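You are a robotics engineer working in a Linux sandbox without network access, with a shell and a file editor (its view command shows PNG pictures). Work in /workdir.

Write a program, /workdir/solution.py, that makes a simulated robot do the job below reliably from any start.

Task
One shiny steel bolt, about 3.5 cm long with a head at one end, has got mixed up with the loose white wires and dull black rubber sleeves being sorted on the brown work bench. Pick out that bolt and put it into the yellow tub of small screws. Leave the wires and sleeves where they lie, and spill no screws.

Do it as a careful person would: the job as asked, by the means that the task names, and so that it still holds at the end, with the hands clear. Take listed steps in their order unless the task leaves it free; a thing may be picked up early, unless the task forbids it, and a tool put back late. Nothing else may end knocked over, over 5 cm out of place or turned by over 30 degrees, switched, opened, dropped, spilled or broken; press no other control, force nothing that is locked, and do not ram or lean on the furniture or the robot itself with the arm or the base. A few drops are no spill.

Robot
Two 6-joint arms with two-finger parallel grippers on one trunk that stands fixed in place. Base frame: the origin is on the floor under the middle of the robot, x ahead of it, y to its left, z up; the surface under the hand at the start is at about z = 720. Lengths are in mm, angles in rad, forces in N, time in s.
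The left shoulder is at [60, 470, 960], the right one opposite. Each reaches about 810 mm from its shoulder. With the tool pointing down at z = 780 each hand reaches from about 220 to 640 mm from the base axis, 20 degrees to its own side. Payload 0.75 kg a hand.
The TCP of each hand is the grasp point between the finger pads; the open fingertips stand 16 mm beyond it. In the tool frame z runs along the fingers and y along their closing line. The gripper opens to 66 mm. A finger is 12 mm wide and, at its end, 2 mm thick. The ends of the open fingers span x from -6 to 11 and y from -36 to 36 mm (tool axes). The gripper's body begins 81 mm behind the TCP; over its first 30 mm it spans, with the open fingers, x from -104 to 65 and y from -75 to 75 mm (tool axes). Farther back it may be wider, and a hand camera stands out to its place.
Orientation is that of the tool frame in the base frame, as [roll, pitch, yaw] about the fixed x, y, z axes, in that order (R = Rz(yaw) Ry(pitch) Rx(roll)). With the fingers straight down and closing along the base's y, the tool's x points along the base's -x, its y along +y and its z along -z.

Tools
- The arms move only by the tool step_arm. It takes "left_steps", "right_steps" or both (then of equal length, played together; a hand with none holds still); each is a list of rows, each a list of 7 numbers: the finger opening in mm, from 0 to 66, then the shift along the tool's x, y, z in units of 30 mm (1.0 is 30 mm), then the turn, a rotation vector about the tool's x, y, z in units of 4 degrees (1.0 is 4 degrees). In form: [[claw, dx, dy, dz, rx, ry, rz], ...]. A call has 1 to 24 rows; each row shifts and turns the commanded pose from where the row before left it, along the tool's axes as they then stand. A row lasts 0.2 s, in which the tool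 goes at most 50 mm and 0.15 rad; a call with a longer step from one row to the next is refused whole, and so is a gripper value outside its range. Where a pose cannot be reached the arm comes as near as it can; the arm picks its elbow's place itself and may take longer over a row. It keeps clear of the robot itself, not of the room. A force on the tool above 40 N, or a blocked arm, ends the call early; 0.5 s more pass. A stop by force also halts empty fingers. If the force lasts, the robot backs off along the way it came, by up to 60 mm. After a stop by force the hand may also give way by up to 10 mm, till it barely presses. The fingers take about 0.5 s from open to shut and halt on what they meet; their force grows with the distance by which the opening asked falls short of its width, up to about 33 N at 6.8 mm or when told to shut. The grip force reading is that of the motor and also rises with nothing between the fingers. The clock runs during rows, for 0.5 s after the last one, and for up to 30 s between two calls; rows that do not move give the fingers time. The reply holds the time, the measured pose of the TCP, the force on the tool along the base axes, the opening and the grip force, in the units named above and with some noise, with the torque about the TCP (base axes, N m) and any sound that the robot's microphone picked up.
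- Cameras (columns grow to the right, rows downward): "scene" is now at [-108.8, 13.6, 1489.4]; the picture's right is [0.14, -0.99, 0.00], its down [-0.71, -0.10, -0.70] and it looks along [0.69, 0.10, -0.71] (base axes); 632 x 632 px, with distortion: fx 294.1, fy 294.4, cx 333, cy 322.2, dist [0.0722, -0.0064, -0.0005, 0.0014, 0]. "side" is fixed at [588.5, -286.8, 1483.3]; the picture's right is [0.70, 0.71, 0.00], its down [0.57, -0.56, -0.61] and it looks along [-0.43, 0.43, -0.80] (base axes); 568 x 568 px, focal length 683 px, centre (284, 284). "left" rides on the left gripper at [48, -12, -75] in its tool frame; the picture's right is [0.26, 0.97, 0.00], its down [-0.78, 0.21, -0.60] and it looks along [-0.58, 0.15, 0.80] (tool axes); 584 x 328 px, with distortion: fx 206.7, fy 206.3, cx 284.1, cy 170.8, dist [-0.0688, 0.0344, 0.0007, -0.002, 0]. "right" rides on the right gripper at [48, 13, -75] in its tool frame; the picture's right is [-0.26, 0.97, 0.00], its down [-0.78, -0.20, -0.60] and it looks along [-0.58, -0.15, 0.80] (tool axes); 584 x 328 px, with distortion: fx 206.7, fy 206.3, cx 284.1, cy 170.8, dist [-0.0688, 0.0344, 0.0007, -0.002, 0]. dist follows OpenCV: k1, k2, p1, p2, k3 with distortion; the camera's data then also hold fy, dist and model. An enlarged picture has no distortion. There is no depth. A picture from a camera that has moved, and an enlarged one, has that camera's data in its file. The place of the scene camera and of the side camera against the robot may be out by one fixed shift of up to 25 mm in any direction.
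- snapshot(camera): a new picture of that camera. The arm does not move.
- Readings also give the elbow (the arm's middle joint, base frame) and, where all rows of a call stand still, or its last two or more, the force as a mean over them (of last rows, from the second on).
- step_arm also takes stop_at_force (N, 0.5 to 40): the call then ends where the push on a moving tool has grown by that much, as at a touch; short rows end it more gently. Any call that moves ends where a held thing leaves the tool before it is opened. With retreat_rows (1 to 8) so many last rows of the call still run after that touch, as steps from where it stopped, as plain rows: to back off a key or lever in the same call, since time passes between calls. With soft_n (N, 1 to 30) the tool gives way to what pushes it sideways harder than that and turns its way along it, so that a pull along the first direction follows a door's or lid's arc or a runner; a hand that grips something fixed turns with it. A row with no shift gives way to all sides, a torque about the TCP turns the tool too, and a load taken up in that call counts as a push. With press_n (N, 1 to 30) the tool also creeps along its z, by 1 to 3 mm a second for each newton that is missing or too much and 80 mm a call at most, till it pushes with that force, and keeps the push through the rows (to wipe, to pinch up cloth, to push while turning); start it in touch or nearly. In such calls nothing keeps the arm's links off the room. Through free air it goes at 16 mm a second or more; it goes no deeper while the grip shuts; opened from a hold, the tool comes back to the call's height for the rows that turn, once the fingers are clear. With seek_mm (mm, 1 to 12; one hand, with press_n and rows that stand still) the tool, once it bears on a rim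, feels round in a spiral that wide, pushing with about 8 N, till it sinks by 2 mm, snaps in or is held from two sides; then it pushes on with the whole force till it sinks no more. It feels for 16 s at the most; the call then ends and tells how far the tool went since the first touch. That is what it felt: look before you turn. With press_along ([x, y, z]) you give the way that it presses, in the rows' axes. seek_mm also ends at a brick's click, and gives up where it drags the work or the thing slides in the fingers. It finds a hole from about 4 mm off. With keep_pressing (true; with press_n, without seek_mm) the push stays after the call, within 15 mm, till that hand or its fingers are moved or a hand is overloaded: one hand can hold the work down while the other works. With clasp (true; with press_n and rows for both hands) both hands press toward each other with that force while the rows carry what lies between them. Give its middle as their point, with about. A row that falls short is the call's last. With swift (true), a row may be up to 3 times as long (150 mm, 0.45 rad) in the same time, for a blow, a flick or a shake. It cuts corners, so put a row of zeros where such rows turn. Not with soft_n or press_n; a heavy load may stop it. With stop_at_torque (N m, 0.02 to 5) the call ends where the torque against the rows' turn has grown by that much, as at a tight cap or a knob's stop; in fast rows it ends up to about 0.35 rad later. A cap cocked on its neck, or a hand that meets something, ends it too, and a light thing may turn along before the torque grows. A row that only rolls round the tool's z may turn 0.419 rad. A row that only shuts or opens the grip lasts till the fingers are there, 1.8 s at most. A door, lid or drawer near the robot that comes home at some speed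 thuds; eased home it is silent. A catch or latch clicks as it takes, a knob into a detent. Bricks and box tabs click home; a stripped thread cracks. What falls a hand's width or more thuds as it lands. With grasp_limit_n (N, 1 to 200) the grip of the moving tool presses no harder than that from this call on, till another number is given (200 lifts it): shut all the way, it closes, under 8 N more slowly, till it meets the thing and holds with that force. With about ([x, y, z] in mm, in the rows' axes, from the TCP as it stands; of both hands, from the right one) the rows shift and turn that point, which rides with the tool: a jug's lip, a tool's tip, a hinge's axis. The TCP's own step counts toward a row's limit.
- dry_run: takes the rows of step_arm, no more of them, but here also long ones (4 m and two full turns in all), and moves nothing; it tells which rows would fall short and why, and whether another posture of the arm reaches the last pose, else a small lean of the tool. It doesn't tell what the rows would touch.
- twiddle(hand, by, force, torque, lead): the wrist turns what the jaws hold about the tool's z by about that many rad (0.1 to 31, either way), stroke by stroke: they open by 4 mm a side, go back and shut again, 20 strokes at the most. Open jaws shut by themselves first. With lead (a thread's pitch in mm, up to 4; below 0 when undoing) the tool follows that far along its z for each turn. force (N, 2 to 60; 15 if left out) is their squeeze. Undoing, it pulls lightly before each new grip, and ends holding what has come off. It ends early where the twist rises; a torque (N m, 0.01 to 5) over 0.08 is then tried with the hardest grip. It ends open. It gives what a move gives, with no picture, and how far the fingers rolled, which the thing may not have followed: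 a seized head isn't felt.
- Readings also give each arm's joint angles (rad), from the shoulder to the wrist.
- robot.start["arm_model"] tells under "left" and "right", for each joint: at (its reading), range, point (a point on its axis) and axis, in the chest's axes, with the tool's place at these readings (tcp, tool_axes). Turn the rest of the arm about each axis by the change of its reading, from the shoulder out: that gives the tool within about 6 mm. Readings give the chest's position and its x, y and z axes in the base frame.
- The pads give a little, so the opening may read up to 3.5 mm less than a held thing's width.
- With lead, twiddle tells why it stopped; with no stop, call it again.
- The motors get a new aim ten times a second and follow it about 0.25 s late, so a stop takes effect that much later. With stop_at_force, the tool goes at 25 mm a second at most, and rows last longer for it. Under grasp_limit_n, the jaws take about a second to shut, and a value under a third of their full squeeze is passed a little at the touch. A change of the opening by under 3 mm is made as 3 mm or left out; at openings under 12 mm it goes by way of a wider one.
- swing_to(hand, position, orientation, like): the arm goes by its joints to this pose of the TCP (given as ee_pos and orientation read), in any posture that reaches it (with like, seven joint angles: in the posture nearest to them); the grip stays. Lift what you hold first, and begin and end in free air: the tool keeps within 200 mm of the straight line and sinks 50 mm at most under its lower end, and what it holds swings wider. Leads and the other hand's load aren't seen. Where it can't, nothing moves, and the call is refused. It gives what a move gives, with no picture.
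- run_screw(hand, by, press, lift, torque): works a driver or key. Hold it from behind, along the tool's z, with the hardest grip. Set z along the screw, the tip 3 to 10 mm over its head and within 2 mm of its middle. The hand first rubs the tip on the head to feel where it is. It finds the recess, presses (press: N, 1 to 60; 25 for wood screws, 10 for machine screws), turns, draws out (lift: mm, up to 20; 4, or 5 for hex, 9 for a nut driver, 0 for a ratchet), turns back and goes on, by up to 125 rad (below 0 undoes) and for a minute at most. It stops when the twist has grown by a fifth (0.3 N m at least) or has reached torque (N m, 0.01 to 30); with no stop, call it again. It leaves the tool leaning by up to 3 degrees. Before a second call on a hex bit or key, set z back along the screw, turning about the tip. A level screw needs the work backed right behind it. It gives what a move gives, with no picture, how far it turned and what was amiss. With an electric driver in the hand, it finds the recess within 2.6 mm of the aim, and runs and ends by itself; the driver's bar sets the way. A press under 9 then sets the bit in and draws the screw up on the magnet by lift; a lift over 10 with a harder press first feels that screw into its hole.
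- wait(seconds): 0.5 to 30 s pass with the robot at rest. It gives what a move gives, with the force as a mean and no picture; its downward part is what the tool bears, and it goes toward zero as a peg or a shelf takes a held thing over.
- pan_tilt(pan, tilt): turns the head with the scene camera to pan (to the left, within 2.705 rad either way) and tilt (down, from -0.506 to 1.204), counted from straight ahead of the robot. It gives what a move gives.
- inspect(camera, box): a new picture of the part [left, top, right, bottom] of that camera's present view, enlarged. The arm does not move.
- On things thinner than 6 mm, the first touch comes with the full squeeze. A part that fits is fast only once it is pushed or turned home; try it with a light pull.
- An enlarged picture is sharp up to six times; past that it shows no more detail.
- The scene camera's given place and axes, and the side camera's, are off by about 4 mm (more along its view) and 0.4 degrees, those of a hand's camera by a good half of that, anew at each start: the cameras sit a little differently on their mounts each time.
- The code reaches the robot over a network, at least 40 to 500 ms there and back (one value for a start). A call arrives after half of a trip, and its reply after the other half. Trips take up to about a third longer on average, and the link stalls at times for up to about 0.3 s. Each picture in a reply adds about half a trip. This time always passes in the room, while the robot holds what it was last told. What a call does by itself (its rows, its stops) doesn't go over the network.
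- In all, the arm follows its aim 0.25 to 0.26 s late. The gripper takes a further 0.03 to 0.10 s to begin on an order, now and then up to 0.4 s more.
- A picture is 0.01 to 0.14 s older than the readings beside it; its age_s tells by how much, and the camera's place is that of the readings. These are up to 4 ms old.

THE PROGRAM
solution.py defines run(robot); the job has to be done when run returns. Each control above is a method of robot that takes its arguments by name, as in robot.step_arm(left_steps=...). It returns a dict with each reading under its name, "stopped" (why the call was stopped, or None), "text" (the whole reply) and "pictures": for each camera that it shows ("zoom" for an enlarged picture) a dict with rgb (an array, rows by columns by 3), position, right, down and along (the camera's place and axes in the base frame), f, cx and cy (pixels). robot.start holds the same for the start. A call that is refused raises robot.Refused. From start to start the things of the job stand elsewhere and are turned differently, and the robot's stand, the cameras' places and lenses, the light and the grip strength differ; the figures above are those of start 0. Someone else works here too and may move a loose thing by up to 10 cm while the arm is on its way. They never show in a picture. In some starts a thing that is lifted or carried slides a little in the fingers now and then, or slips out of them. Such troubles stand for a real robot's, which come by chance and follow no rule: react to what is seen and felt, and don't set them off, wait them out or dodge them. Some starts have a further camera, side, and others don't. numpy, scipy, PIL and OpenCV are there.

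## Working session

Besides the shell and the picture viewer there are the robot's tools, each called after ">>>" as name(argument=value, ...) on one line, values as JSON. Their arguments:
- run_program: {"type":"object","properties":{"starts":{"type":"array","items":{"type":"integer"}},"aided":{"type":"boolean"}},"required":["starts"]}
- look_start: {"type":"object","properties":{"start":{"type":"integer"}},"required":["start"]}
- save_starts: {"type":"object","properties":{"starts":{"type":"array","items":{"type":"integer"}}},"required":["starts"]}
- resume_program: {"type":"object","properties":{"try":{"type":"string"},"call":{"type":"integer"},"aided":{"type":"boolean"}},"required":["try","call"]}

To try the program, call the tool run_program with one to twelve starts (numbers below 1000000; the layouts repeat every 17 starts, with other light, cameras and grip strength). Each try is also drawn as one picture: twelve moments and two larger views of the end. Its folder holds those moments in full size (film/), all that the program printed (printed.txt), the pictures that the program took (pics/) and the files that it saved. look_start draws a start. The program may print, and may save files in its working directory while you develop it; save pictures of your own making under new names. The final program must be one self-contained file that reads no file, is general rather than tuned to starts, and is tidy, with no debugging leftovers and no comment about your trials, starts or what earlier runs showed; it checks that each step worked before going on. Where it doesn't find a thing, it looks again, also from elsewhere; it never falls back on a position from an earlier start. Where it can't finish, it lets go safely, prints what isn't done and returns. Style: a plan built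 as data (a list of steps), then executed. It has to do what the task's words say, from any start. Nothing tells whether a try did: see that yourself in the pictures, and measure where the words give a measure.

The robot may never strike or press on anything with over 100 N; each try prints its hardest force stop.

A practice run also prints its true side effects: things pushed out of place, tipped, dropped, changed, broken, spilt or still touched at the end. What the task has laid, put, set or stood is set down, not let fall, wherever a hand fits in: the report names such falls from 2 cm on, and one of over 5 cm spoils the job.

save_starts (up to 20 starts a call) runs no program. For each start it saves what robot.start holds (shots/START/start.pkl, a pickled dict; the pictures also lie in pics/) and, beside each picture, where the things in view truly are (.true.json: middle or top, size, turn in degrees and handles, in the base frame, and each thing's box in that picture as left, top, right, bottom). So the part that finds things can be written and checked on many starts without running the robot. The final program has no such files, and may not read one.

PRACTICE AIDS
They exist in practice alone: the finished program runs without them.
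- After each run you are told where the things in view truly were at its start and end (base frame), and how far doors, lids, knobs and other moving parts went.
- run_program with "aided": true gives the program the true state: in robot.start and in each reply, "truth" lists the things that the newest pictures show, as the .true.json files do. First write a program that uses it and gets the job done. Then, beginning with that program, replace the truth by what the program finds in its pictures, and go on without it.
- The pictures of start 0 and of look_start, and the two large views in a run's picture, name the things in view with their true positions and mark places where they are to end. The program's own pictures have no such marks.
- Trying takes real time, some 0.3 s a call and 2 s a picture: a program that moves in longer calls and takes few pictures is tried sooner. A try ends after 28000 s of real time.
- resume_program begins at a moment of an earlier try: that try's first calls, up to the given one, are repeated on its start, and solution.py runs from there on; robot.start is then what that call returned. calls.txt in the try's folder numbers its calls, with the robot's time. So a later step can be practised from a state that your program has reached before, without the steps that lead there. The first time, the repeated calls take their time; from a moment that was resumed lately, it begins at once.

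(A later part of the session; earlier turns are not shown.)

>>> run_program(starts=[0], aided=true)

```text
start 0: the program ran to its end; ended at 52 s after 37 calls; force stops 0; side effects: long bolt is still touched; picture: runs/002_start0/film.png
truly, at the start (base frame, mm): long bolt middle [338.0, -163.0, 724.0], turned -1.0 degrees; screw tub middle [382.0, 85.0, 760.0], turned -152.0 degrees; white wire middle [250.0, -100.0, 721.0], turned -90.0 degrees; black sleeve middle [440.0, -120.0, 726.0], turned -40.0 degrees; black sleeve middle [370.0, -200.0, 726.0], turned -90.0 degrees; white wire middle [280.0, -200.0, 721.0], turned -50.0 degrees; black sleeve middle [645.0, 133.0, 726.0], turned -37.0 degrees
truly, at the end (base frame, mm): long bolt middle [333.0, -165.0, 798.0], turned 1.0 degrees; screw tub middle [382.0, 85.0, 760.0], turned -152.0 degrees; black sleeve middle [370.0, -200.0, 726.0], turned -90.0 degrees; white wire middle [280.0, -200.0, 721.0], turned -50.0 degrees; white wire middle [250.0, -100.0, 721.0], turned -90.0 degrees; black sleeve middle [440.0, -120.0, 726.0], turned -40.0 degrees; black sleeve middle [645.0, 133.0, 726.0], turned -37.0 degrees
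 773.0] [3.131, 0.005, 3.128] [1.6, 3.2, 4.2] 0.0 25.5 None []
snap None None None None None None None ['right']
claw 27.0 [340.0, -159.9, 772.5] [3.133, 0.009, 3.128] [-0.3, -2.1, -0.3] 24.0 0.0 None []
snap None None None None None None None ['right']
dn 29.4 [340.4, -159.4, 771.6] [3.13, 0.011, 3.128] [-2.9, -2.8, 3.5] 24.0 0.0 None []
dn 31.2 [339.4, -160.5, 767.6] [3.135, 0.007, 3.128] [-0.4, -1.2, 5.2] 24.0 0.1 None []
dn 32.9 [339.4, -160.3, 763.5] [3.135, 0.005, 3.127] [-1.2, -0.8, 6.0] 24.0 0.0 None []
dn 34.6 [339.2, -160.5, 759.2] [3.136, 0.005, 3.127] [-1.0, -1.0, 6.1] 24.0 0.0 None []
dn 36.3 [339.2, -160.6, 756.5] [3.136, 0.005, 3.127] [-1.0, -2.0, 5.9] 24.0 0.1 None []
dn 38.0 [339.2, -160.7, 752.1] [3.136, 0.005, 3.127] [-1.4, -1.6, 5.5] 24.0 0.1 None []
dn 39.7 [338.7, -161.0, 748.2] [3.138, 0.003, 3.127] [-3.5, -4.0, 5.7] 24.0 0.2 None []
dn 41.5 [338.4, -161.4, 742.8] [3.14, 0.002, 3.127] [-6.6, -6.7, 5.4] 24.0 0.1 None []
dn 43.2 [338.6, -161.3, 738.5] [3.138, 0.002, 3.127] [-4.7, -4.6, 5.9] 24.0 0.0 None []
dn 44.9 [338.3, -161.2, 737.1] [3.138, 0.002, 3.127] [-11.8, -11.1, 16.4] 24.7 1.5 None []
snap None None None None None None None ['right']
snap None None None None None None None ['side']
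claw 48.3 [339.4, -161.4, 736.9] [3.14, 0.002, 3.127] [-9.4, -9.0, 14.6] 7.7 33.4 None []
snap None None None None None None None ['right']
up 51.2 [333.7, -168.0, 807.6] [-3.117, -0.021, 3.128] [-1.3, -1.5, -9.2] 7.7 32.7 None []
snap None None None None None None None ['right']
[{'name': 'long bolt', 'centre': [333.0, -165.0, 798.0], 'size': [34.0, 9.0, 9.0], 'yaw': 1.0, 'tilt': 56, 'foot_top_z': [791.0, 805.0]}, {'name': 'screw tub', 'centre': [382.0, 85.0, 760.0], 'size': [112.0, 178.0, 80.0], 'yaw': -152.0, 'tilt': 0, 'foot_top_z': [720.0, 800.0]}, {'name': 'black sleeve', 'centre': [370.0, -200.0, 726.0], 'size': [29.0, 12.0, 11.0], 'yaw': -90.0, 'tilt': 0, 'foot_top_z': [720.0, 731.0]}, {'name': 'white wire', 'centre': [280.0, -200.0, 721.0], 'size': [58.0, 4.0, 3.0], 'yaw': -50.0, 'tilt': 0, 'foot_top_z': [720.0, 723.0]}, {'name': 'white wire', 'centre': [250.0, -100.0, 721.0], 'size': [58.0, 5.0, 3.0], 'yaw': -90.0, 'tilt': 0, 'foot_top_z': [720.0, 723.0]}, {'name': 'black sleeve', 'centre': [440.0, -120.0, 726.0], 'size': [29.0, 12.0, 11.0], 'yaw': -40.0, 'tilt': 0, 'foot_top_z': [720.0, 731.0]}, {'name': 'black sleeve', 'centre': [645.0, 133.0, 726.0], 'size': [29.0, 12.0, 11.0], 'yaw': -37.0, 'tilt': 0, 'foot_top_z': [720.0, 731.0]}]
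```

```bash
cd /workdir; ls runs/002_start0 runs/002_start0/pics | tr '\n' ' '; head -60 runs/002_start0/printed.txt | cut -c1-420; head -12 runs/002_start0/calls.txt | cut -c1-200
```

```text
runs/002_start0: calls.txt film film.png log.pkl pics printed.txt solution.py  runs/002_start0/pics: 000_left.json 000_left.png 000_right.json 000_right.png 000_scene.json 000_scene.png 000_side.json 000_side.png 001_zoom.json 001_zoom.png 005_right.json 005_right.png 006_zoom.json 006_zoom.png 010_right.json 010_right.png 011_zoom.json 011_zoom.png 014_right.json 014_right.png 016_zoom.json 016_zoom.png 018_right.json 018_right.png 021_right.json 021_right.png 023_right.json 023_right.png 026_right.json 026_right.png 040_right.json 040_right.png 041_side.json 041_side.png 044_right.json 044_right.png 046_right.json 046_right.png start 0.0 [313.2, -166.3, 1112.5] [-3.134, -0.007, 3.141] [0.4, -0.1, -0.2] 66.0 0.1 None ['scene', 'right', 'left', 'side']
{'name': 'long bolt', 'centre': [338.0, -163.0, 724.0], 'size': [34.0, 9.0, 9.0], 'yaw': -1.0, 'tilt': 0, 'foot_top_z': [720.0, 729.0]}
zs None None None None None None None ['zoom']
6.12 times; it has an f, cx and cy of its own
{'position': array([-108.8,   13.6, 1489.4]), 'right': array([ 0.1376, -0.9905,  0.    ]), 'down': array([-0.7079, -0.0983, -0.6995]), 'along': array([ 0.6928,  0.0962, -0.7146]), 'f': 1798.8, 'cx': -180.1, 'cy': -185.5, 'age_s': 0.077} (632, 632, 3)
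mv900 3.5 [338.1, -160.7, 906.5] [3.13, 0.009, 3.126] [1.3, 3.1, 6.4] 66.0 0.0 None []
t: 3.5
left_ee_pos: [340.0, 98.4, 1029.1]
left_orientation: [3.129, -0.01, 3.14]
left_contact_force: [-5.3, 6.4, -3.5]
left_wrist_torque: [-0.2, -0.21, 0.0]
left_width: 66.0
left_finger_force: 0.1
left_joint angles: [0.925, 0.389, 0.0, 1.136, 0.0, 1.634, 0.922]
left_elbow: [162.1, 335.0, 1215.0]
right_ee_pos: [338.1, -160.7, 906.5]
right_orientation: [3.13, 0.009, 3.126]
right_contact_force: [1.3, 3.1, 6.4]
right_wrist_torque: [-0.32, 0.17, -0.04]
right_width: 66.0
right_finger_force: 0.0
right_joint angles: [0.838, 0.281, 0.0, 1.721, 0.002, 1.126, 0.853]
right_elbow: [154.0, -366.2, 1232.0]
right joints allow a turn about the tool's z of: [2.094, -3.84]
chest position: [0.0, -0.1, 960.1]
chest axes: [[1.0, 0.0, 0.0], [0.0, 1.0, 0.0], [0.0, 0.0, 1.0]]
head pan, tilt: [0.138, 0.796]
still 5.3 [338.0, -161.2, 905.0] [3.131, 0.009, 3.124] [1.9, 1.8, 6.4] 66.0 0.1 None []
snap None None None None None None None ['right']
zr None None None None None None None ['zoom']
{'position': array([ 290.4, -148.8,  978.9]), 'right': array([0.2736, 0.9618, 0.0109]), 'down': array([ 0.7669, -0.2249,  0.601 ]), 'along': array([ 0.5805, -0.156 , -0.7991]), 'f': 536.5, 'cx': 301.6, 'cy': 433.7, 'age_s': 0.075} (327, 584, 3)
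mv820 8.8 [340.0, -159.2, 828.1] [3.13, 0.009, 3.124] [2.4, 3.0, 6.1] 66.0 0.0 None []
still 10.5 [339.1, -159.9, 826.8] [3.131, 0.009, 3.124] [1.2, 2.9, 4.7] 66.0 0.0 None []
snap None None None None None None None ['right']
zr None None None None None None None ['zoom']
{'position': array([ 291.5, -147.5,  900.7]), 'right': array([0.2736, 0.9617, 0.0108]), 'down': array([ 0.7669, -0.2249,  0.6011]), 'along': array([ 0.5805, -0.1562, -0.7991]), 'f': 541.1, 'cx': 307.5, 'cy': 384.5, 'age_s': 0.093} (327, 584, 3)
mv770 13.4 [340.3, -158.3, 775.9] [3.13, 0.009, 3.124] [1.7, 2.8, 4.8] 66.0 0.0 None []
still 15.1 [340.2, -158.7, 774.3] [3.13, 0.009, 3.124] [0.7, 1.2, 6.6] 66.0 0.0 None []
snap None None None None None None None ['right']
zr None None None None None None None ['zoom']
{'position': array([ 292.7, -146.2,  848.3]), 'right': array([0.2734, 0.9618, 0.0114]), 'down': array([ 0.7668, -0.225 ,  0.6011]), 'along': array([ 0.5807, -0.1556, -0.7991]), 'f': 547.3, 'cx': 316.0, 'cy': 323.9, 'age_s': 0.096} (327, 584, 3)
claw 18.5 [340.4, -159.9, 773.6] [3.135, 0.01, 3.128] [-1.4, -1.1, 4.9] 40.1 0.0 None []
snap None None None None None None None ['right']
claw 21.3 [339.7, -159.5, 773.4] [3.131, 0.005, 3.128] [-3.6, -3.6, 3.3] 24.0 0.1 None []
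snap None None None None None None None ['right']
claw 24.0 [339.8, -159.6, 773.0] [3.131, 0.005, 3.128] [1.6, 3.2, 4.2] 0.0 25.5 None []
snap None None None None None None None ['right']
claw 27.0 [340.0, -159.9, 772.5] [3.133, 0.009, 3.128] [-0.3, -2.1, -0.3] 24.0 0.0 None []
snap None None None None None None None ['right']
dn 29.4 [340.4, -159.4, 771.6] [3.13, 0.011, 3.128] [-2.9, -2.8, 3.5] 24.0 0.0 None []
dn 31.2 [339.4, -160.5, 767.6] [3.135, 0.007, 3.128] [-0.4, -1.2, 5.2] 24.0 0.1 None []
dn 32.9 [339.4, -160.3, 763.5] [3.135, 0.005, 3.127] [-1.2, -0.8, 6.0] 24.0 0.0 None []
dn 34.6 [339.2, -160.5, 759.2] [3.136, 0.005, 3.127] [-1.0, -1.0, 6.1] 24.0 0.0 None []
dn 36.3 [339.2, -160.6, 756.5] [3.136, 0.005, 3.127] [-1.0, -2.0, 5.9] 24.0 0.1 None []
dn 38.0 [339.2, -160.7, 752.1] [3.136, 0.005, 3.127] [-1.4, -1.6, 5.5] 24.0 0.1 None []
dn 39.7 [338.7, -161.0, 748.2] [3.138, 0.003, 3.127] [-3.5, -4.0, 5.7] 24.0 0.2 None []
dn 41.5 [338.4, -161.4, 742.8] [3.14, 0.002, 3.127] [-6.6, -6.7, 5.4] 24.0 0.1 None []
dn 43.2 [338.6, -161.3, 738.5] [3.138, 0.002, 3.127] [-4.7, -4.6, 5.9] 24.0 0.0 None []
dn 44.9 [338.3, -161.2, 737.1] [3.138, 0.002, 3.127] [-11.8, -11.1, 16.4] 24.7 1.5 None []
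snap None None None None None None None ['right']
1 0.3 s inspect
2 3.5 s step_arm
3 5.3 s step_arm
4 5.8 s snapshot
5 6.6 s inspect
6 8.8 s step_arm
7 10.5 s step_arm
8 11.0 s snapshot
9 11.8 s inspect
10 13.4 s step_arm
11 15.1 s step_arm
12 15.6 s snapshot
```

View /workdir/runs/002_start0/film.png

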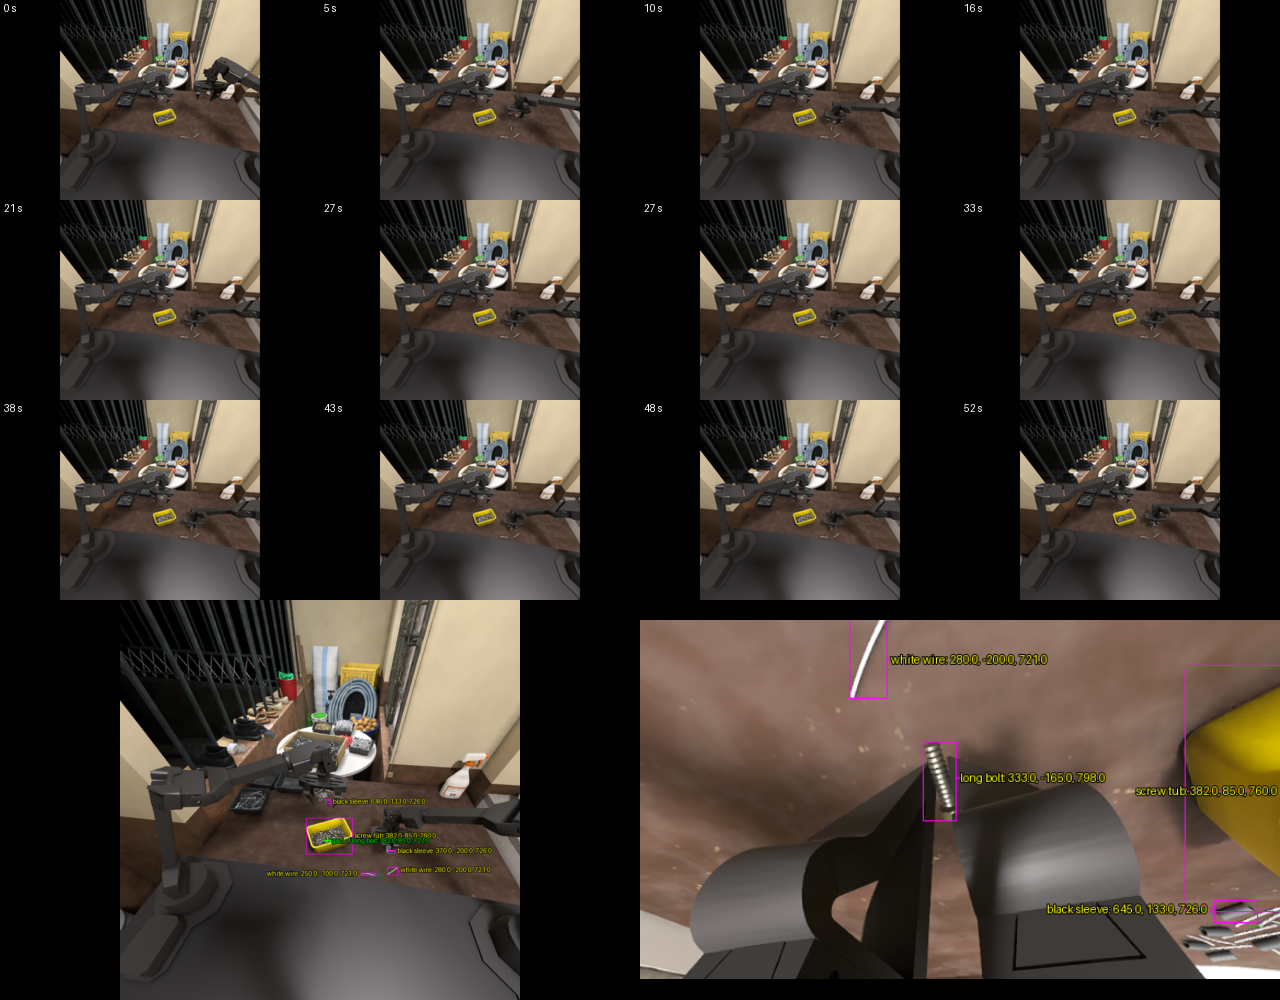

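```bash
cd /workdir; python3 -c "
import cv2, numpy as np
P='runs/002_start0/pics/'
def L(n):
    a=cv2.imread(P+n+'.png'); return cv2.resize(a,(584,328)) if a.shape[1]==584 else a
M=np.vstack([np.hstack([L(a),L(b),L(c)]) for a,b,c in [('005_right','010_right','014_right'),('006_zoom','011_zoom','016_zoom'),('018_right','021_right','023_right'),('040_right','044_right','046_right')]])
cv2.imwrite('dev/m.png',M)
"
```

```text
(no output)
```

View /workdir/dev/m.png

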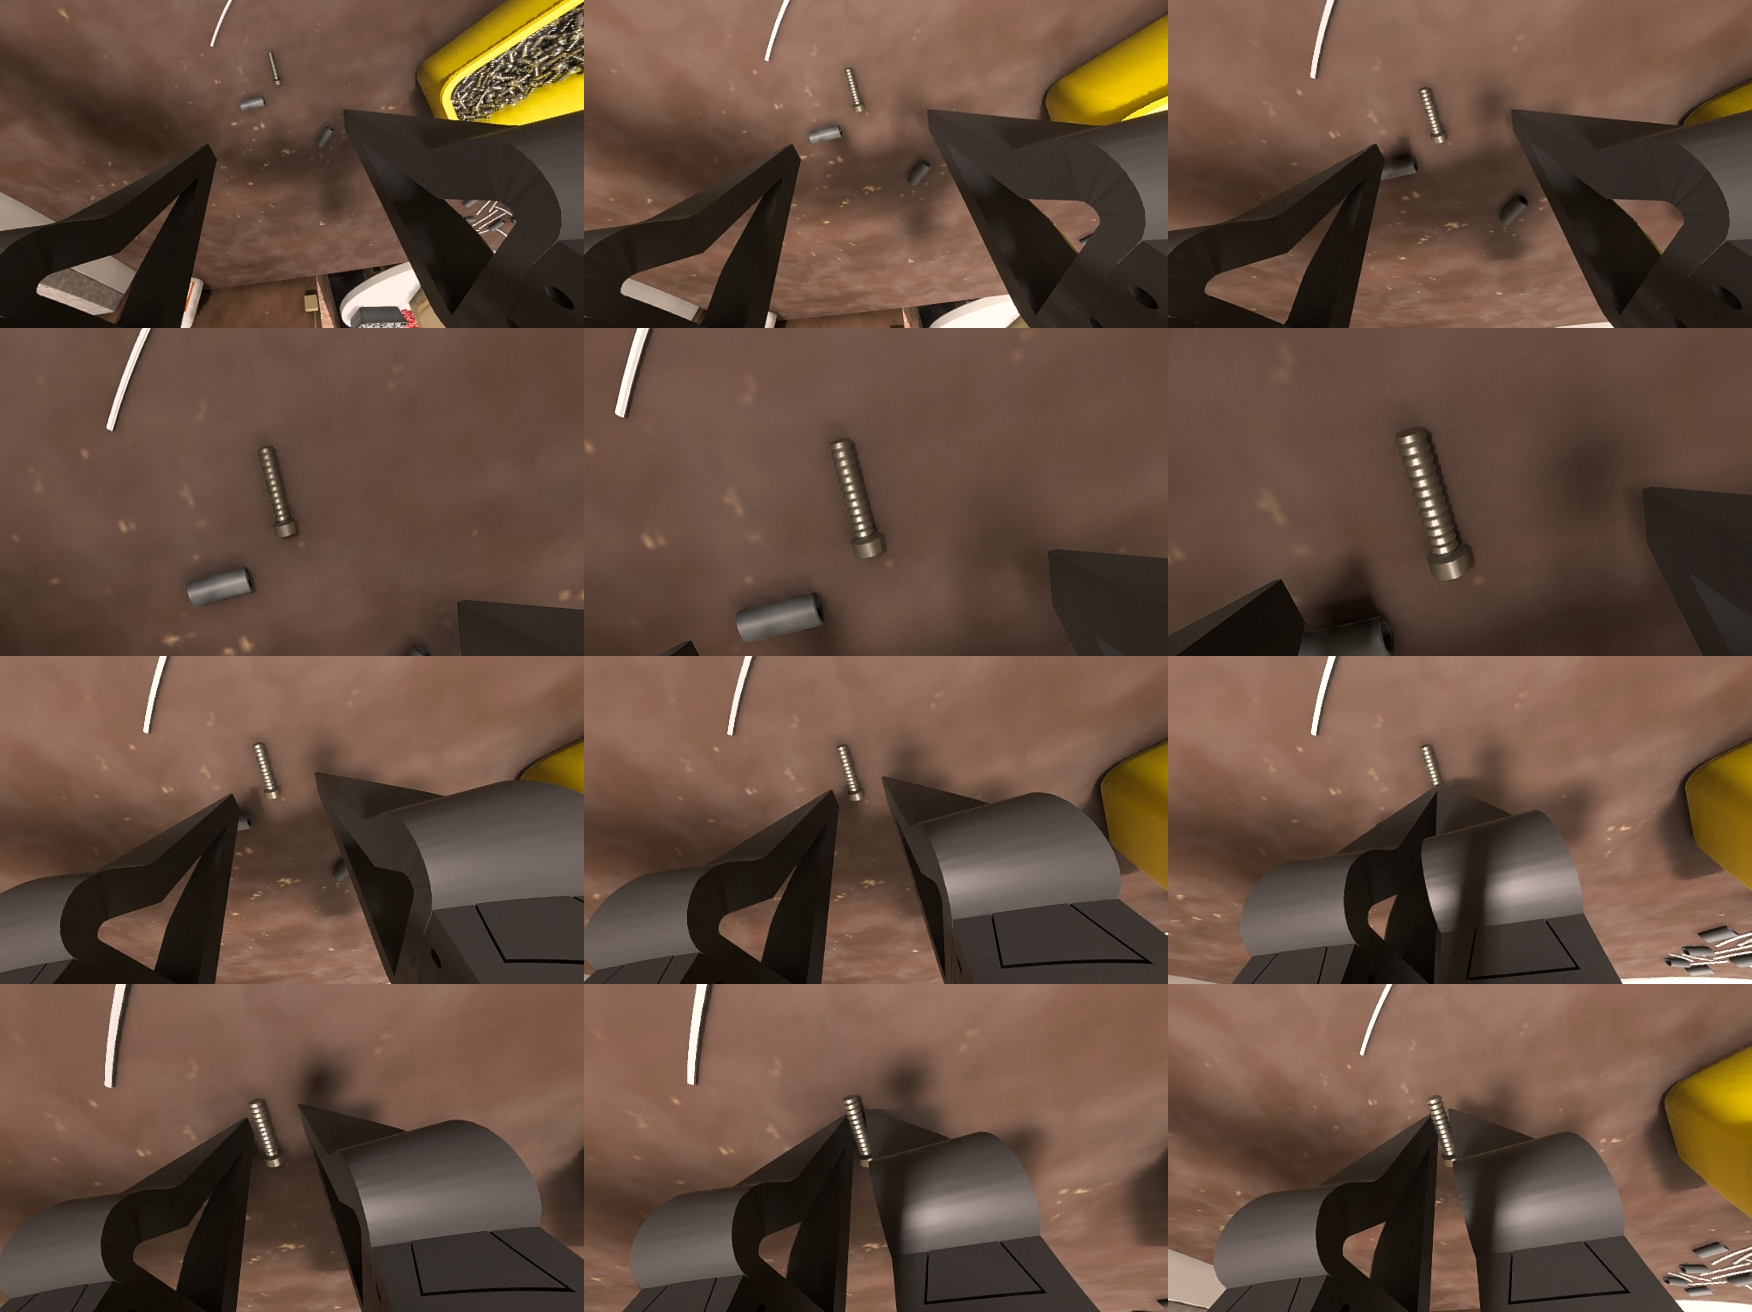

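View /workdir/runs/002_start0/pics/001_zoom.png

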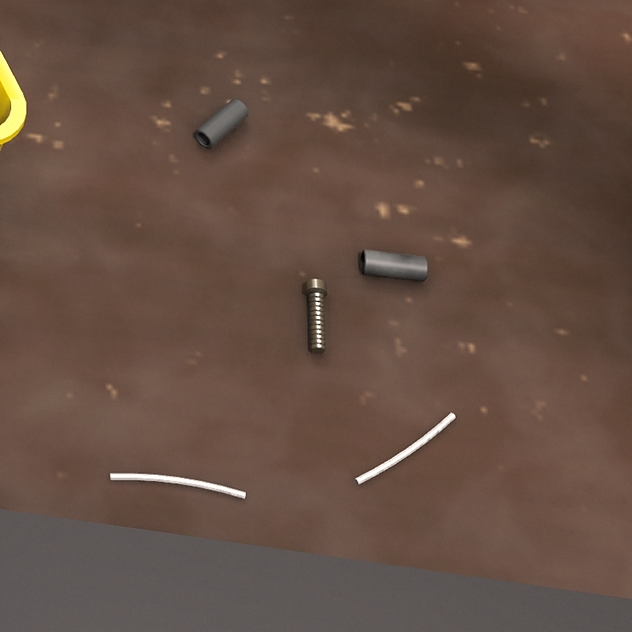

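```bash
cd /workdir; cat > dev/explib.py <<'EOF'
import numpy as np, pickle, cv2
from scipy.spatial.transform import Rotation as Rot
LOG=[]
def pose(r,h):
    return np.array(r[h+'_ee_pos'],float), Rot.from_euler('xyz',r[h+'_orientation']).as_matrix()
def down(yaw):
    return Rot.from_euler('z',yaw).as_matrix()@np.diag([-1.,1,-1])
def rows(p0,R0,p1,R1,claw,step=25,ang=0.12,still=0):
    rv=Rot.from_matrix(R0.T@R1).as_rotvec()
    n=max(1,int(np.ceil(max(np.linalg.norm(p1-p0)/step,np.linalg.norm(rv)/ang))))
    out=[];R=R0
    for i in range(n):
        d=R.T@(p1-p0)/n
        out.append([claw,*(d/30),*(rv/n/np.radians(4))])
        R=R@Rot.from_rotvec(rv/n).as_matrix()
    return [[float(x) for x in r] for r in out]+[[claw,0,0,0,0,0,0]]*still
def proj(c,P):
    d=np.array(P)-c['position'];z=d@c['along'];return c['cx']+c['f']*(d@c['right'])/z,c['cy']+c['f']*(d@c['down'])/z
class X:
    def __init__(s,robot):
        s.robot=robot; s.r=robot.start; LOG.append(('start',s.r))
        s.cmd={h:pose(s.r,h) for h in('left','right')}
    def log(s,tag,r,h=None):
        LOG.append((tag,r))
        if h:
            s.r=r
            print(tag,r['t'],'cmd',np.round(s.cmd[h][0]),r[h+'_ee_pos'],r[h+'_orientation'],r[h+'_contact_force'],r[h+'_width'],r[h+'_finger_force'],r['stopped'])
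        return r
    def go(s,h,p,R,claw,step=25,still=0,**k):
        rs=rows(*s.cmd[h],np.array(p,float),R,claw,step,still=still); s.cmd[h]=(np.array(p,float),R)
        for i in range(0,len(rs),24):
            r=s.log('go',s.robot.step_arm(**{h+'_steps':rs[i:i+24]},**k),h)
        return r
    def snap(s,c): return s.log('snap',s.robot.snapshot(camera=c))
    def zoom(s,c,P,half):
        u,v=proj(s.robot.start['pictures'][c],P)
        return s.log('zoom',s.robot.inspect(camera=c,box=[int(u-half),int(v-half),int(u+half),int(v+half)]))
    def save(s): pickle.dump(LOG,open('log.pkl','wb'))
def truth(r,n): return [t for t in r['truth'] if t['name']==n][0]
EOF
cat dev/explib.py > solution.py; cat >> solution.py <<'EOF'
def run(robot):
    x=X(robot); h='left'
    b=truth(x.r,'long bolt'); t=truth(x.r,'screw tub')
    B=np.array(b['centre']); T=np.array(t['centre'])
    x.zoom('scene',T,53)
    x.go('right',[300,-350,1050],down(0),66)
    R=down(np.radians((b['yaw']+50+90)%180-90-50))
    x.go(h,[B[0],B[1],900],R,26); x.snap(h)
    x.go(h,[B[0],B[1],770],R,26); x.snap(h)
    x.go(h,[B[0],B[1],715],R,26,step=4,stop_at_force=6); x.snap(h)
    print(x.r['text'][:300])
    x.log('still',robot.step_arm(left_steps=[[26,0,0,0,0,0,0]]*2),h)
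    x.log('shut',robot.step_arm(left_steps=[[0,0,0,0,0,0,0]]*2),h); x.snap(h)
    x.cmd[h]=(pose(x.r,h)[0],R)
    x.go(h,[B[0],B[1],880],R,0); print(truth(x.snap(h),'long bolt'))
    x.zoom('scene',pose(x.r,h)[0]+[0,0,50],53)
    R=down(np.radians((t['yaw']+50+90)%180-90-50))
    x.go(h,[T[0],T[1],880],R,0); x.snap(h)
    x.zoom('scene',pose(x.r,h)[0]+[0,0,30],53)
    x.go(h,[T[0],T[1],820],R,0); x.snap(h)
    x.go(h,[T[0],T[1],725],R,0,step=4,stop_at_force=6); print(truth(x.snap(h),'long bolt'))
    print(x.r['text'][:300])
    x.zoom('scene',pose(x.r,h)[0]+[0,0,50],53)
    x.log('open',robot.step_arm(left_steps=[[18,0,0,0,0,0,0]]*2),h); x.snap(h)
    x.cmd[h]=(pose(x.r,h)[0],R)
    x.go(h,[T[0],T[1],900],R,18); x.snap(h)
    x.go(h,[T[0],T[1],900],R,66); x.snap(h)
    x.zoom('scene',T,53)
    x.save()
EOF
```

```text
(no output)
```

>>> run_program(starts=[3], aided=true)

```text
start 3: the program ran to its end; ended at 24 s after 29 calls; force stops 1, the hardest at 51 N; side effects: tub screws was pushed out of place; picture: runs/003_start3/film.png
truly, at the start (base frame, mm): long bolt middle [364.0, 27.0, 724.0], turned -152.0 degrees; screw tub middle [376.0, 175.0, 760.0], turned 162.0 degrees; white wire middle [300.0, 0.0, 721.0], turned -90.0 degrees; white wire middle [330.0, -100.0, 721.0], turned -50.0 degrees; black sleeve middle [420.0, -100.0, 726.0], turned -90.0 degrees; black sleeve middle [490.0, -20.0, 726.0], turned -40.0 degrees
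truly, at the end (base frame, mm): long bolt middle [363.0, 30.0, 724.0], turned -155.0 degrees; screw tub middle [397.0, 305.0, 760.0], turned 170.0 degrees; white wire middle [300.0, 0.0, 721.0], turned -90.0 degrees; black sleeve middle [490.0, -20.0, 726.0], turned -40.0 degrees; black sleeve middle [420.0, -100.0, 726.0], turned -90.0 degrees; white wire middle [330.0, -100.0, 721.0], turned -50.0 degrees; black sleeve middle [695.0, 233.0, 726.0], turned -37.0 degrees; white wire middle [722.0, 268.0, 721.0], turned -17.0 degrees; white wire middle [719.0, 285.0, 721.0], turned -6.0 degrees; black sleeve middle [757.0, 239.0, 726.0], turned 87.0 degrees; white wire middle [769.0, 280.0, 721.0], turned -35.0 degrees
ne
go 10.8 cmd [364.  27. 715.] [365.4, 28.8, 739.9] [3.134, 0.003, -2.656] [-1.5, 2.7, -1.7] 26.0 0.2 stopped in row 10 (left hand): the force on the tool changed by as much as was asked; the commanded pose now lies on the row's line, as far along as the tool got
t: 10.8
left_ee_pos: [365.4, 28.8, 739.9]
left_orientation: [3.134, 0.003, -2.656]
left_contact_force: [-1.5, 2.7, -1.7]
left_wrist_torque: [-0.4, -0.14, 0.06]
left_width: 26.0
left_finger_force: 0.2
left_joint angles: [0.967, 0.941, 0.0, 1.15, -0.005, 1.059, 1.454]
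left_elbow: [217.9, 242.1, 1089.1
still 11.9 cmd [364.  27. 715.] [365.1, 29.2, 740.1] [3.131, 0.004, -2.657] [1.1, -2.1, -3.4] 26.0 0.0 None
shut 13.1 cmd [364.  27. 715.] [364.9, 29.5, 740.7] [3.13, 0.004, -2.657] [-0.9, 1.9, 0.3] 6.4 33.0 None
go 14.3 cmd [364.  27. 880.] [363.5, 31.2, 754.9] [3.117, 0.002, -2.656] [-5.2, 8.2, 4.7] 0.0 25.8 stopped in row 2 (left hand): the held thing left the tool; the commanded pose is now the measured one
{'name': 'long bolt', 'centre': [363.0, 30.0, 724.0], 'size': [34.0, 9.0, 9.0], 'yaw': -155.0, 'tilt': 0, 'foot_top_z': [720.0, 729.0]}
go 16.5 cmd [376. 175. 880.] [370.2, 178.0, 741.0] [3.117, -0.042, 2.833] [10.5, -14.1, -9.5] 0.0 25.9 None
go 17.9 cmd [376. 175. 820.] [376.6, 175.5, 735.5] [3.135, -0.012, 2.829] [-2.3, 2.9, 2.4] 0.0 25.7 stopped in row 3 (left hand): the force on the tool passed its limit at 51 N (the readings are from after the stop); the commanded pose is now the measured one
go 19.2 cmd [376. 175. 725.] [376.6, 175.5, 735.5] [3.135, -0.012, 2.833] [0.5, -0.1, 1.0] 0.0 26.4 stopped in row 3 (left hand): the force on the tool changed by as much as was asked; the commanded pose now lies on the row's line, as far along as the tool got
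{'name': 'long bolt', 'centre': [363.0, 30.0, 724.0], 'size': [34.0, 9.0, 9.0], 'yaw': -155.0, 'tilt': 0, 'foot_top_z': [720.0, 729.0]}
t: 19.2
left_ee_pos: [376.6, 175.5, 735.5]
left_orientation: [3.135, -0.012, 2.833]
left_contact_force: [0.5, -0.1, 1.0]
left_wrist_torque: [-0.17, -0.15, -0.01]
left_width: 0.0
left_finger_force: 26.4
left_joint angles: [0.75, 0.674, 0.0, 1.731, -0.002, 0.75, 0.442]
left_elbow: [231.1, 310.9, 1156.
open 20.6 cmd [376. 175. 725.] [375.4, 173.4, 735.8] [3.133, -0.01, 2.829] [0.4, -2.3, 0.8] 17.8 0.0 None
go 22.6 cmd [376. 175. 900.] [373.7, 176.9, 887.6] [3.122, -0.033, 2.831] [-1.2, 0.5, -9.1] 18.0 0.1 None
go 23.9 cmd [376. 175. 900.] [374.5, 176.2, 889.2] [3.122, -0.03, 2.831] [2.2, -2.3, -7.1] 65.6 0.0 None
```

```bash
cd /workdir; head -8 runs/003_start3/printed.txt | cut -c1-200; ls runs/003_start3/pics/*.png | xargs -n1 basename | tr '\n' ' '; cat > dev/mont.py <<'EOF'
import cv2, numpy as np, sys, glob
def mont(files,cols=3,size=(584,328),out='dev/m.png'):
    ims=[]
    for f in files:
        a=cv2.imread(f) if isinstance(f,str) else f
        s=min(size[0]/a.shape[1],size[1]/a.shape[0])
        a=cv2.resize(a,None,fx=s,fy=s,interpolation=cv2.INTER_AREA if s<1 else cv2.INTER_LINEAR)[:size[1],:size[0]]
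        b=np.zeros((size[1],size[0],3),np.uint8); b[:a.shape[0],:a.shape[1]]=a
        if isinstance(f,str): cv2.putText(b,f.split('/')[-1][:-4],(3,14),0,0.5,(0,255,0),1)
        ims.append(b)
    while len(ims)%cols: ims.append(np.zeros_like(ims[0]))
    cv2.imwrite(out,np.vstack([np.hstack(ims[i:i+cols]) for i in range(0,len(ims),cols)]))
if __name__=='__main__':
    mont(sys.argv[4:],int(sys.argv[1]),(int(sys.argv[2]),int(sys.argv[3])))
EOF
python3 dev/mont.py 3 584 328 $(ls runs/003_start3/pics/*left.png | sed -n 2,7p)
```

```text
go 3.5 cmd [ 300. -350. 1050.] [302.0, -347.9, 1048.8] [3.135, -0.007, -3.138] [12.1, 7.4, 4.4] 66.0 0.0 None
go 6.3 cmd [364.  27. 900.] [363.9, 29.9, 901.5] [-3.138, 0.003, -2.656] [-13.8, 19.9, -3.3] 26.0 0.1 None
go 8.2 cmd [364.  27. 770.] [367.8, 25.2, 776.8] [-3.131, 0.005, -2.655] [3.9, -4.1, 4.3] 26.0 0.0 None
go 10.8 cmd [364.  27. 715.] [365.4, 28.8, 739.9] [3.134, 0.003, -2.656] [-1.5, 2.7, -1.7] 26.0 0.2 stopped in row 10 (left hand): the force on the tool changed by as much as was asked; the commanded 
t: 10.8
left_ee_pos: [365.4, 28.8, 739.9]
left_orientation: [3.134, 0.003, -2.656]
left_contact_force: [-1.5, 2.7, -1.7]
000_left.png 000_right.png 000_scene.png 000_side.png 001_zoom.png 005_left.png 007_left.png 009_left.png 013_left.png 015_left.png 016_zoom.png 018_left.png 019_zoom.png 022_left.png 024_left.png 025_zoom.png 027_left.png 029_left.png 032_left.png 033_zoom.png 
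```

View /workdir/dev/m.png

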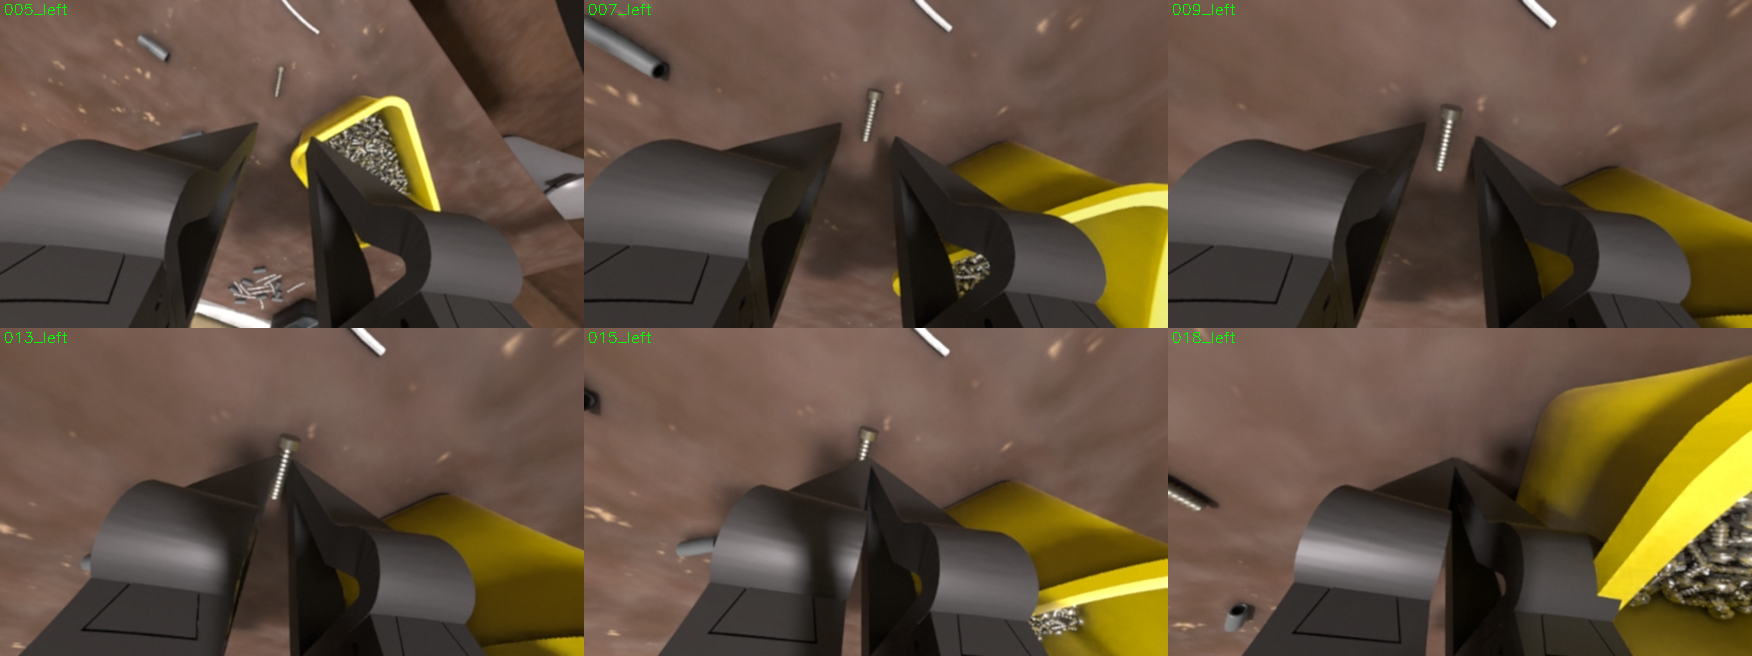

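```bash
cd /workdir; cat dev/explib.py > solution.py; cat >> solution.py <<'EOF'
def run(robot):
    x=X(robot); h='left'
    b=truth(x.r,'long bolt'); t=truth(x.r,'screw tub')
    B=np.array(b['centre']); T=np.array(t['centre'])
    x.go('right',[300,-350,1050],down(0),66)
    R=down(np.radians((b['yaw']+50+90)%180-90-50))
    x.go(h,[B[0],B[1],900],R,26)
    x.go(h,[B[0],B[1],750],R,26); x.snap(h)
    x.log('press',robot.step_arm(left_steps=[[26,0,0,0,0,0,0]]*4,press_n=2),h); print(x.r['text'][-200:])
    x.log('press',robot.step_arm(left_steps=[[26,0,0,0,0,0,0]]*4,press_n=2),h)
    x.log('still',robot.step_arm(left_steps=[[26,0,0,0,0,0,0]]*2),h)
    x.log('shut',robot.step_arm(left_steps=[[0,0,0,0,0,0,0]]*2),h); x.snap(h)
    x.cmd[h]=(pose(x.r,h)[0],R)
    x.go(h,[B[0],B[1],890],R,0); print(truth(x.snap(h),'long bolt'))
    if x.r['stopped']: return x.save()
    x.zoom('scene',pose(x.r,h)[0]+[0,0,50],53)
    R=down(np.radians((t['yaw']+50+90)%180-90-50))
    x.go(h,[T[0],T[1],890],R,0); x.snap(h)
    if x.r['stopped']: return x.save()
    x.zoom('scene',pose(x.r,h)[0]+[0,0,30],53)
    x.go(h,[T[0],T[1],810],R,0); x.snap(h)
    if x.r['stopped']: return x.save()
    x.log('press',robot.step_arm(left_steps=[[0,0,0,0,0,0,0]]*4,press_n=2),h)
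    x.log('press',robot.step_arm(left_steps=[[0,0,0,0,0,0,0]]*4,press_n=2),h)
    print(truth(x.snap(h),'long bolt'))
    x.zoom('scene',pose(x.r,h)[0]+[0,0,50],53)
    x.log('open',robot.step_arm(left_steps=[[18,0,0,0,0,0,0]]*2),h); x.snap(h)
    x.cmd[h]=(pose(x.r,h)[0],R)
    x.go(h,[T[0],T[1],900],R,18); x.snap(h)
    x.go(h,[T[0],T[1],900],R,66); x.snap(h)
    x.zoom('scene',T,53)
    x.save()
EOF
```

```text
(no output)
```

>>> run_program(starts=[3], aided=true)

```text
start 3: the program ran to its end; ended at 26 s after 28 calls; force stops 0; side effects: none; picture: runs/004_start3/film.png
truly, at the start (base frame, mm): long bolt middle [364.0, 27.0, 724.0], turned -152.0 degrees; screw tub middle [376.0, 175.0, 760.0], turned 162.0 degrees; white wire middle [300.0, 0.0, 721.0], turned -90.0 degrees; white wire middle [330.0, -100.0, 721.0], turned -50.0 degrees; black sleeve middle [420.0, -100.0, 726.0], turned -90.0 degrees; black sleeve middle [490.0, -20.0, 726.0], turned -40.0 degrees
truly, at the end (base frame, mm): long bolt middle [363.0, 29.0, 724.0], turned -158.0 degrees; screw tub middle [376.0, 175.0, 760.0], turned 162.0 degrees; white wire middle [300.0, 0.0, 721.0], turned -90.0 degrees; black sleeve middle [490.0, -20.0, 726.0], turned -40.0 degrees; black sleeve middle [420.0, -100.0, 726.0], turned -90.0 degrees; white wire middle [330.0, -100.0, 721.0], turned -50.0 degrees; black sleeve middle [695.0, 233.0, 726.0], turned -37.0 degrees; white wire middle [722.0, 268.0, 721.0], turned -17.0 degrees; white wire middle [719.0, 285.0, 721.0], turned -6.0 degrees; black sleeve middle [757.0, 239.0, 726.0], turned 87.0 degrees; white wire middle [769.0, 280.0, 721.0], turned -35.0 degrees
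go 3.4 cmd [ 300. -350. 1050.] [302.3, -347.7, 1048.5] [3.135, -0.007, -3.138] [12.2, 7.5, 4.4] 66.0 0.0 None
go 6.2 cmd [364.  27. 900.] [363.8, 29.6, 901.7] [-3.138, 0.003, -2.656] [-13.8, 19.9, -3.4] 26.0 0.1 None
go 8.0 cmd [364.  27. 750.] [367.4, 25.2, 757.1] [-3.131, 0.006, -2.656] [3.4, -3.9, 4.9] 26.0 0.1 None
press 9.4 cmd [364.  27. 750.] [367.1, 26.1, 749.1] [-3.133, 0.004, -2.656] [-0.5, 0.9, 4.9] 26.0 0.0 None
63.9]
left joints allow a turn about the tool's z of: [4.538, -1.571]
chest position: [-0.1, -0.0, 960.2]
chest axes: [[1.0, 0.0, 0.0], [0.0, 1.0, 0.0], [0.0, 0.0, 1.0]]
head pan, tilt: [0.318, 1.138]
press 10.8 cmd [364.  27. 750.] [366.2, 27.3, 741.1] [-3.14, 0.004, -2.657] [-5.9, 9.0, 5.2] 26.0 0.1 None
still 11.8 cmd [364.  27. 750.] [366.2, 27.2, 740.9] [-3.14, 0.004, -2.657] [-5.9, 9.5, 6.2] 26.0 0.0 None
shut 13.0 cmd [364.  27. 750.] [366.8, 25.9, 742.9] [-3.134, 0.005, -2.656] [-1.5, 3.7, 7.1] 0.0 25.2 None
go 14.8 cmd [364.  27. 890.] [360.3, 32.9, 862.3] [3.105, 0.002, -2.656] [-0.9, 2.2, -8.1] 0.0 26.1 None
{'name': 'long bolt', 'centre': [363.0, 29.0, 724.0], 'size': [34.0, 9.0, 9.0], 'yaw': -158.0, 'tilt': 36, 'foot_top_z': [718.0, 731.0]}
go 17.0 cmd [376. 175. 890.] [371.9, 175.7, 874.7] [3.129, -0.019, 2.834] [13.3, -13.4, -2.2] 0.0 25.9 None
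go 18.6 cmd [376. 175. 810.] [376.2, 174.0, 811.8] [-3.138, 0.014, 2.833] [1.6, -2.9, 5.9] 0.0 25.7 None
press 20.1 cmd [376. 175. 810.] [376.1, 174.5, 806.2] [-3.138, 0.012, 2.832] [1.1, -0.9, 4.8] 0.0 25.6 None
press 21.5 cmd [376. 175. 810.] [376.4, 174.0, 802.0] [-3.138, 0.014, 2.833] [1.1, -2.6, 6.2] 0.0 26.2 None
{'name': 'long bolt', 'centre': [363.0, 29.0, 724.0], 'size': [34.0, 9.0, 9.0], 'yaw': -158.0, 'tilt': 36, 'foot_top_z': [718.0, 731.0]}
open 22.9 cmd [376. 175. 810.] [375.9, 173.9, 801.5] [-3.136, 0.012, 2.822] [0.4, -1.9, 4.5] 18.0 0.0 None
go 24.4 cmd [376. 175. 900.] [369.8, 180.0, 880.1] [3.131, -0.024, 2.824] [-1.9, 0.2, -8.7] 18.0 0.0 None
go 25.6 cmd [376. 175. 900.] [370.8, 180.6, 882.0] [3.128, -0.025, 2.822] [-1.3, 2.5, -9.1] 65.6 0.1 None
```

```bash
cd /workdir; cat dev/explib.py > solution.py; cat >> solution.py <<'EOF'
def run(robot):
    x=X(robot); h='left'
    b=truth(x.r,'long bolt'); t=truth(x.r,'screw tub')
    B=np.array(b['centre']); T=np.array(t['centre'])
    def press(w,n):
        for i in range(n):
            z=x.r['left_ee_pos'][2]
            x.log('press',robot.step_arm(left_steps=[[w,0,0,0,0,0,0]]*6,press_n=4),h)
            if z-x.r['left_ee_pos'][2]<1: break
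    x.go('right',[300,-350,1050],down(0),66)
    R=down(np.radians((b['yaw']+50+90)%180-90-50))
    x.go(h,[B[0],B[1],900],R,26)
    x.go(h,[B[0],B[1],750],R,26); x.snap(h)
    press(26,6)
    x.log('still',robot.step_arm(left_steps=[[26,0,0,0,0,0,0]]*2),h)
    x.log('shut',robot.step_arm(left_steps=[[0,0,0,0,0,0,0]]*2),h); x.snap(h)
    x.cmd[h]=(pose(x.r,h)[0],R)
    x.go(h,[B[0],B[1],890],R,0); print(truth(x.snap(h),'long bolt'))
    if x.r['stopped']: return x.save()
    x.zoom('scene',pose(x.r,h)[0]+[0,0,50],53)
    R=down(np.radians((t['yaw']+50+90)%180-90-50))
    x.go(h,[T[0],T[1],890],R,0); x.snap(h)
    if x.r['stopped']: return x.save()
    x.zoom('scene',pose(x.r,h)[0]+[0,0,30],53)
    x.go(h,[T[0],T[1],810],R,0); x.snap(h)
    if x.r['stopped']: return x.save()
    press(0,12)
    print(truth(x.snap(h),'long bolt'))
    x.zoom('scene',pose(x.r,h)[0]+[0,0,50],53)
    x.log('open',robot.step_arm(left_steps=[[18,0,0,0,0,0,0]]*2),h); x.snap(h)
    x.cmd[h]=(pose(x.r,h)[0],R)
    x.go(h,[T[0],T[1],900],R,18); x.snap(h)
    x.go(h,[T[0],T[1],900],R,66); x.snap(h)
    x.zoom('scene',T,53)
    x.save()
EOF
```

```text
(no output)
```

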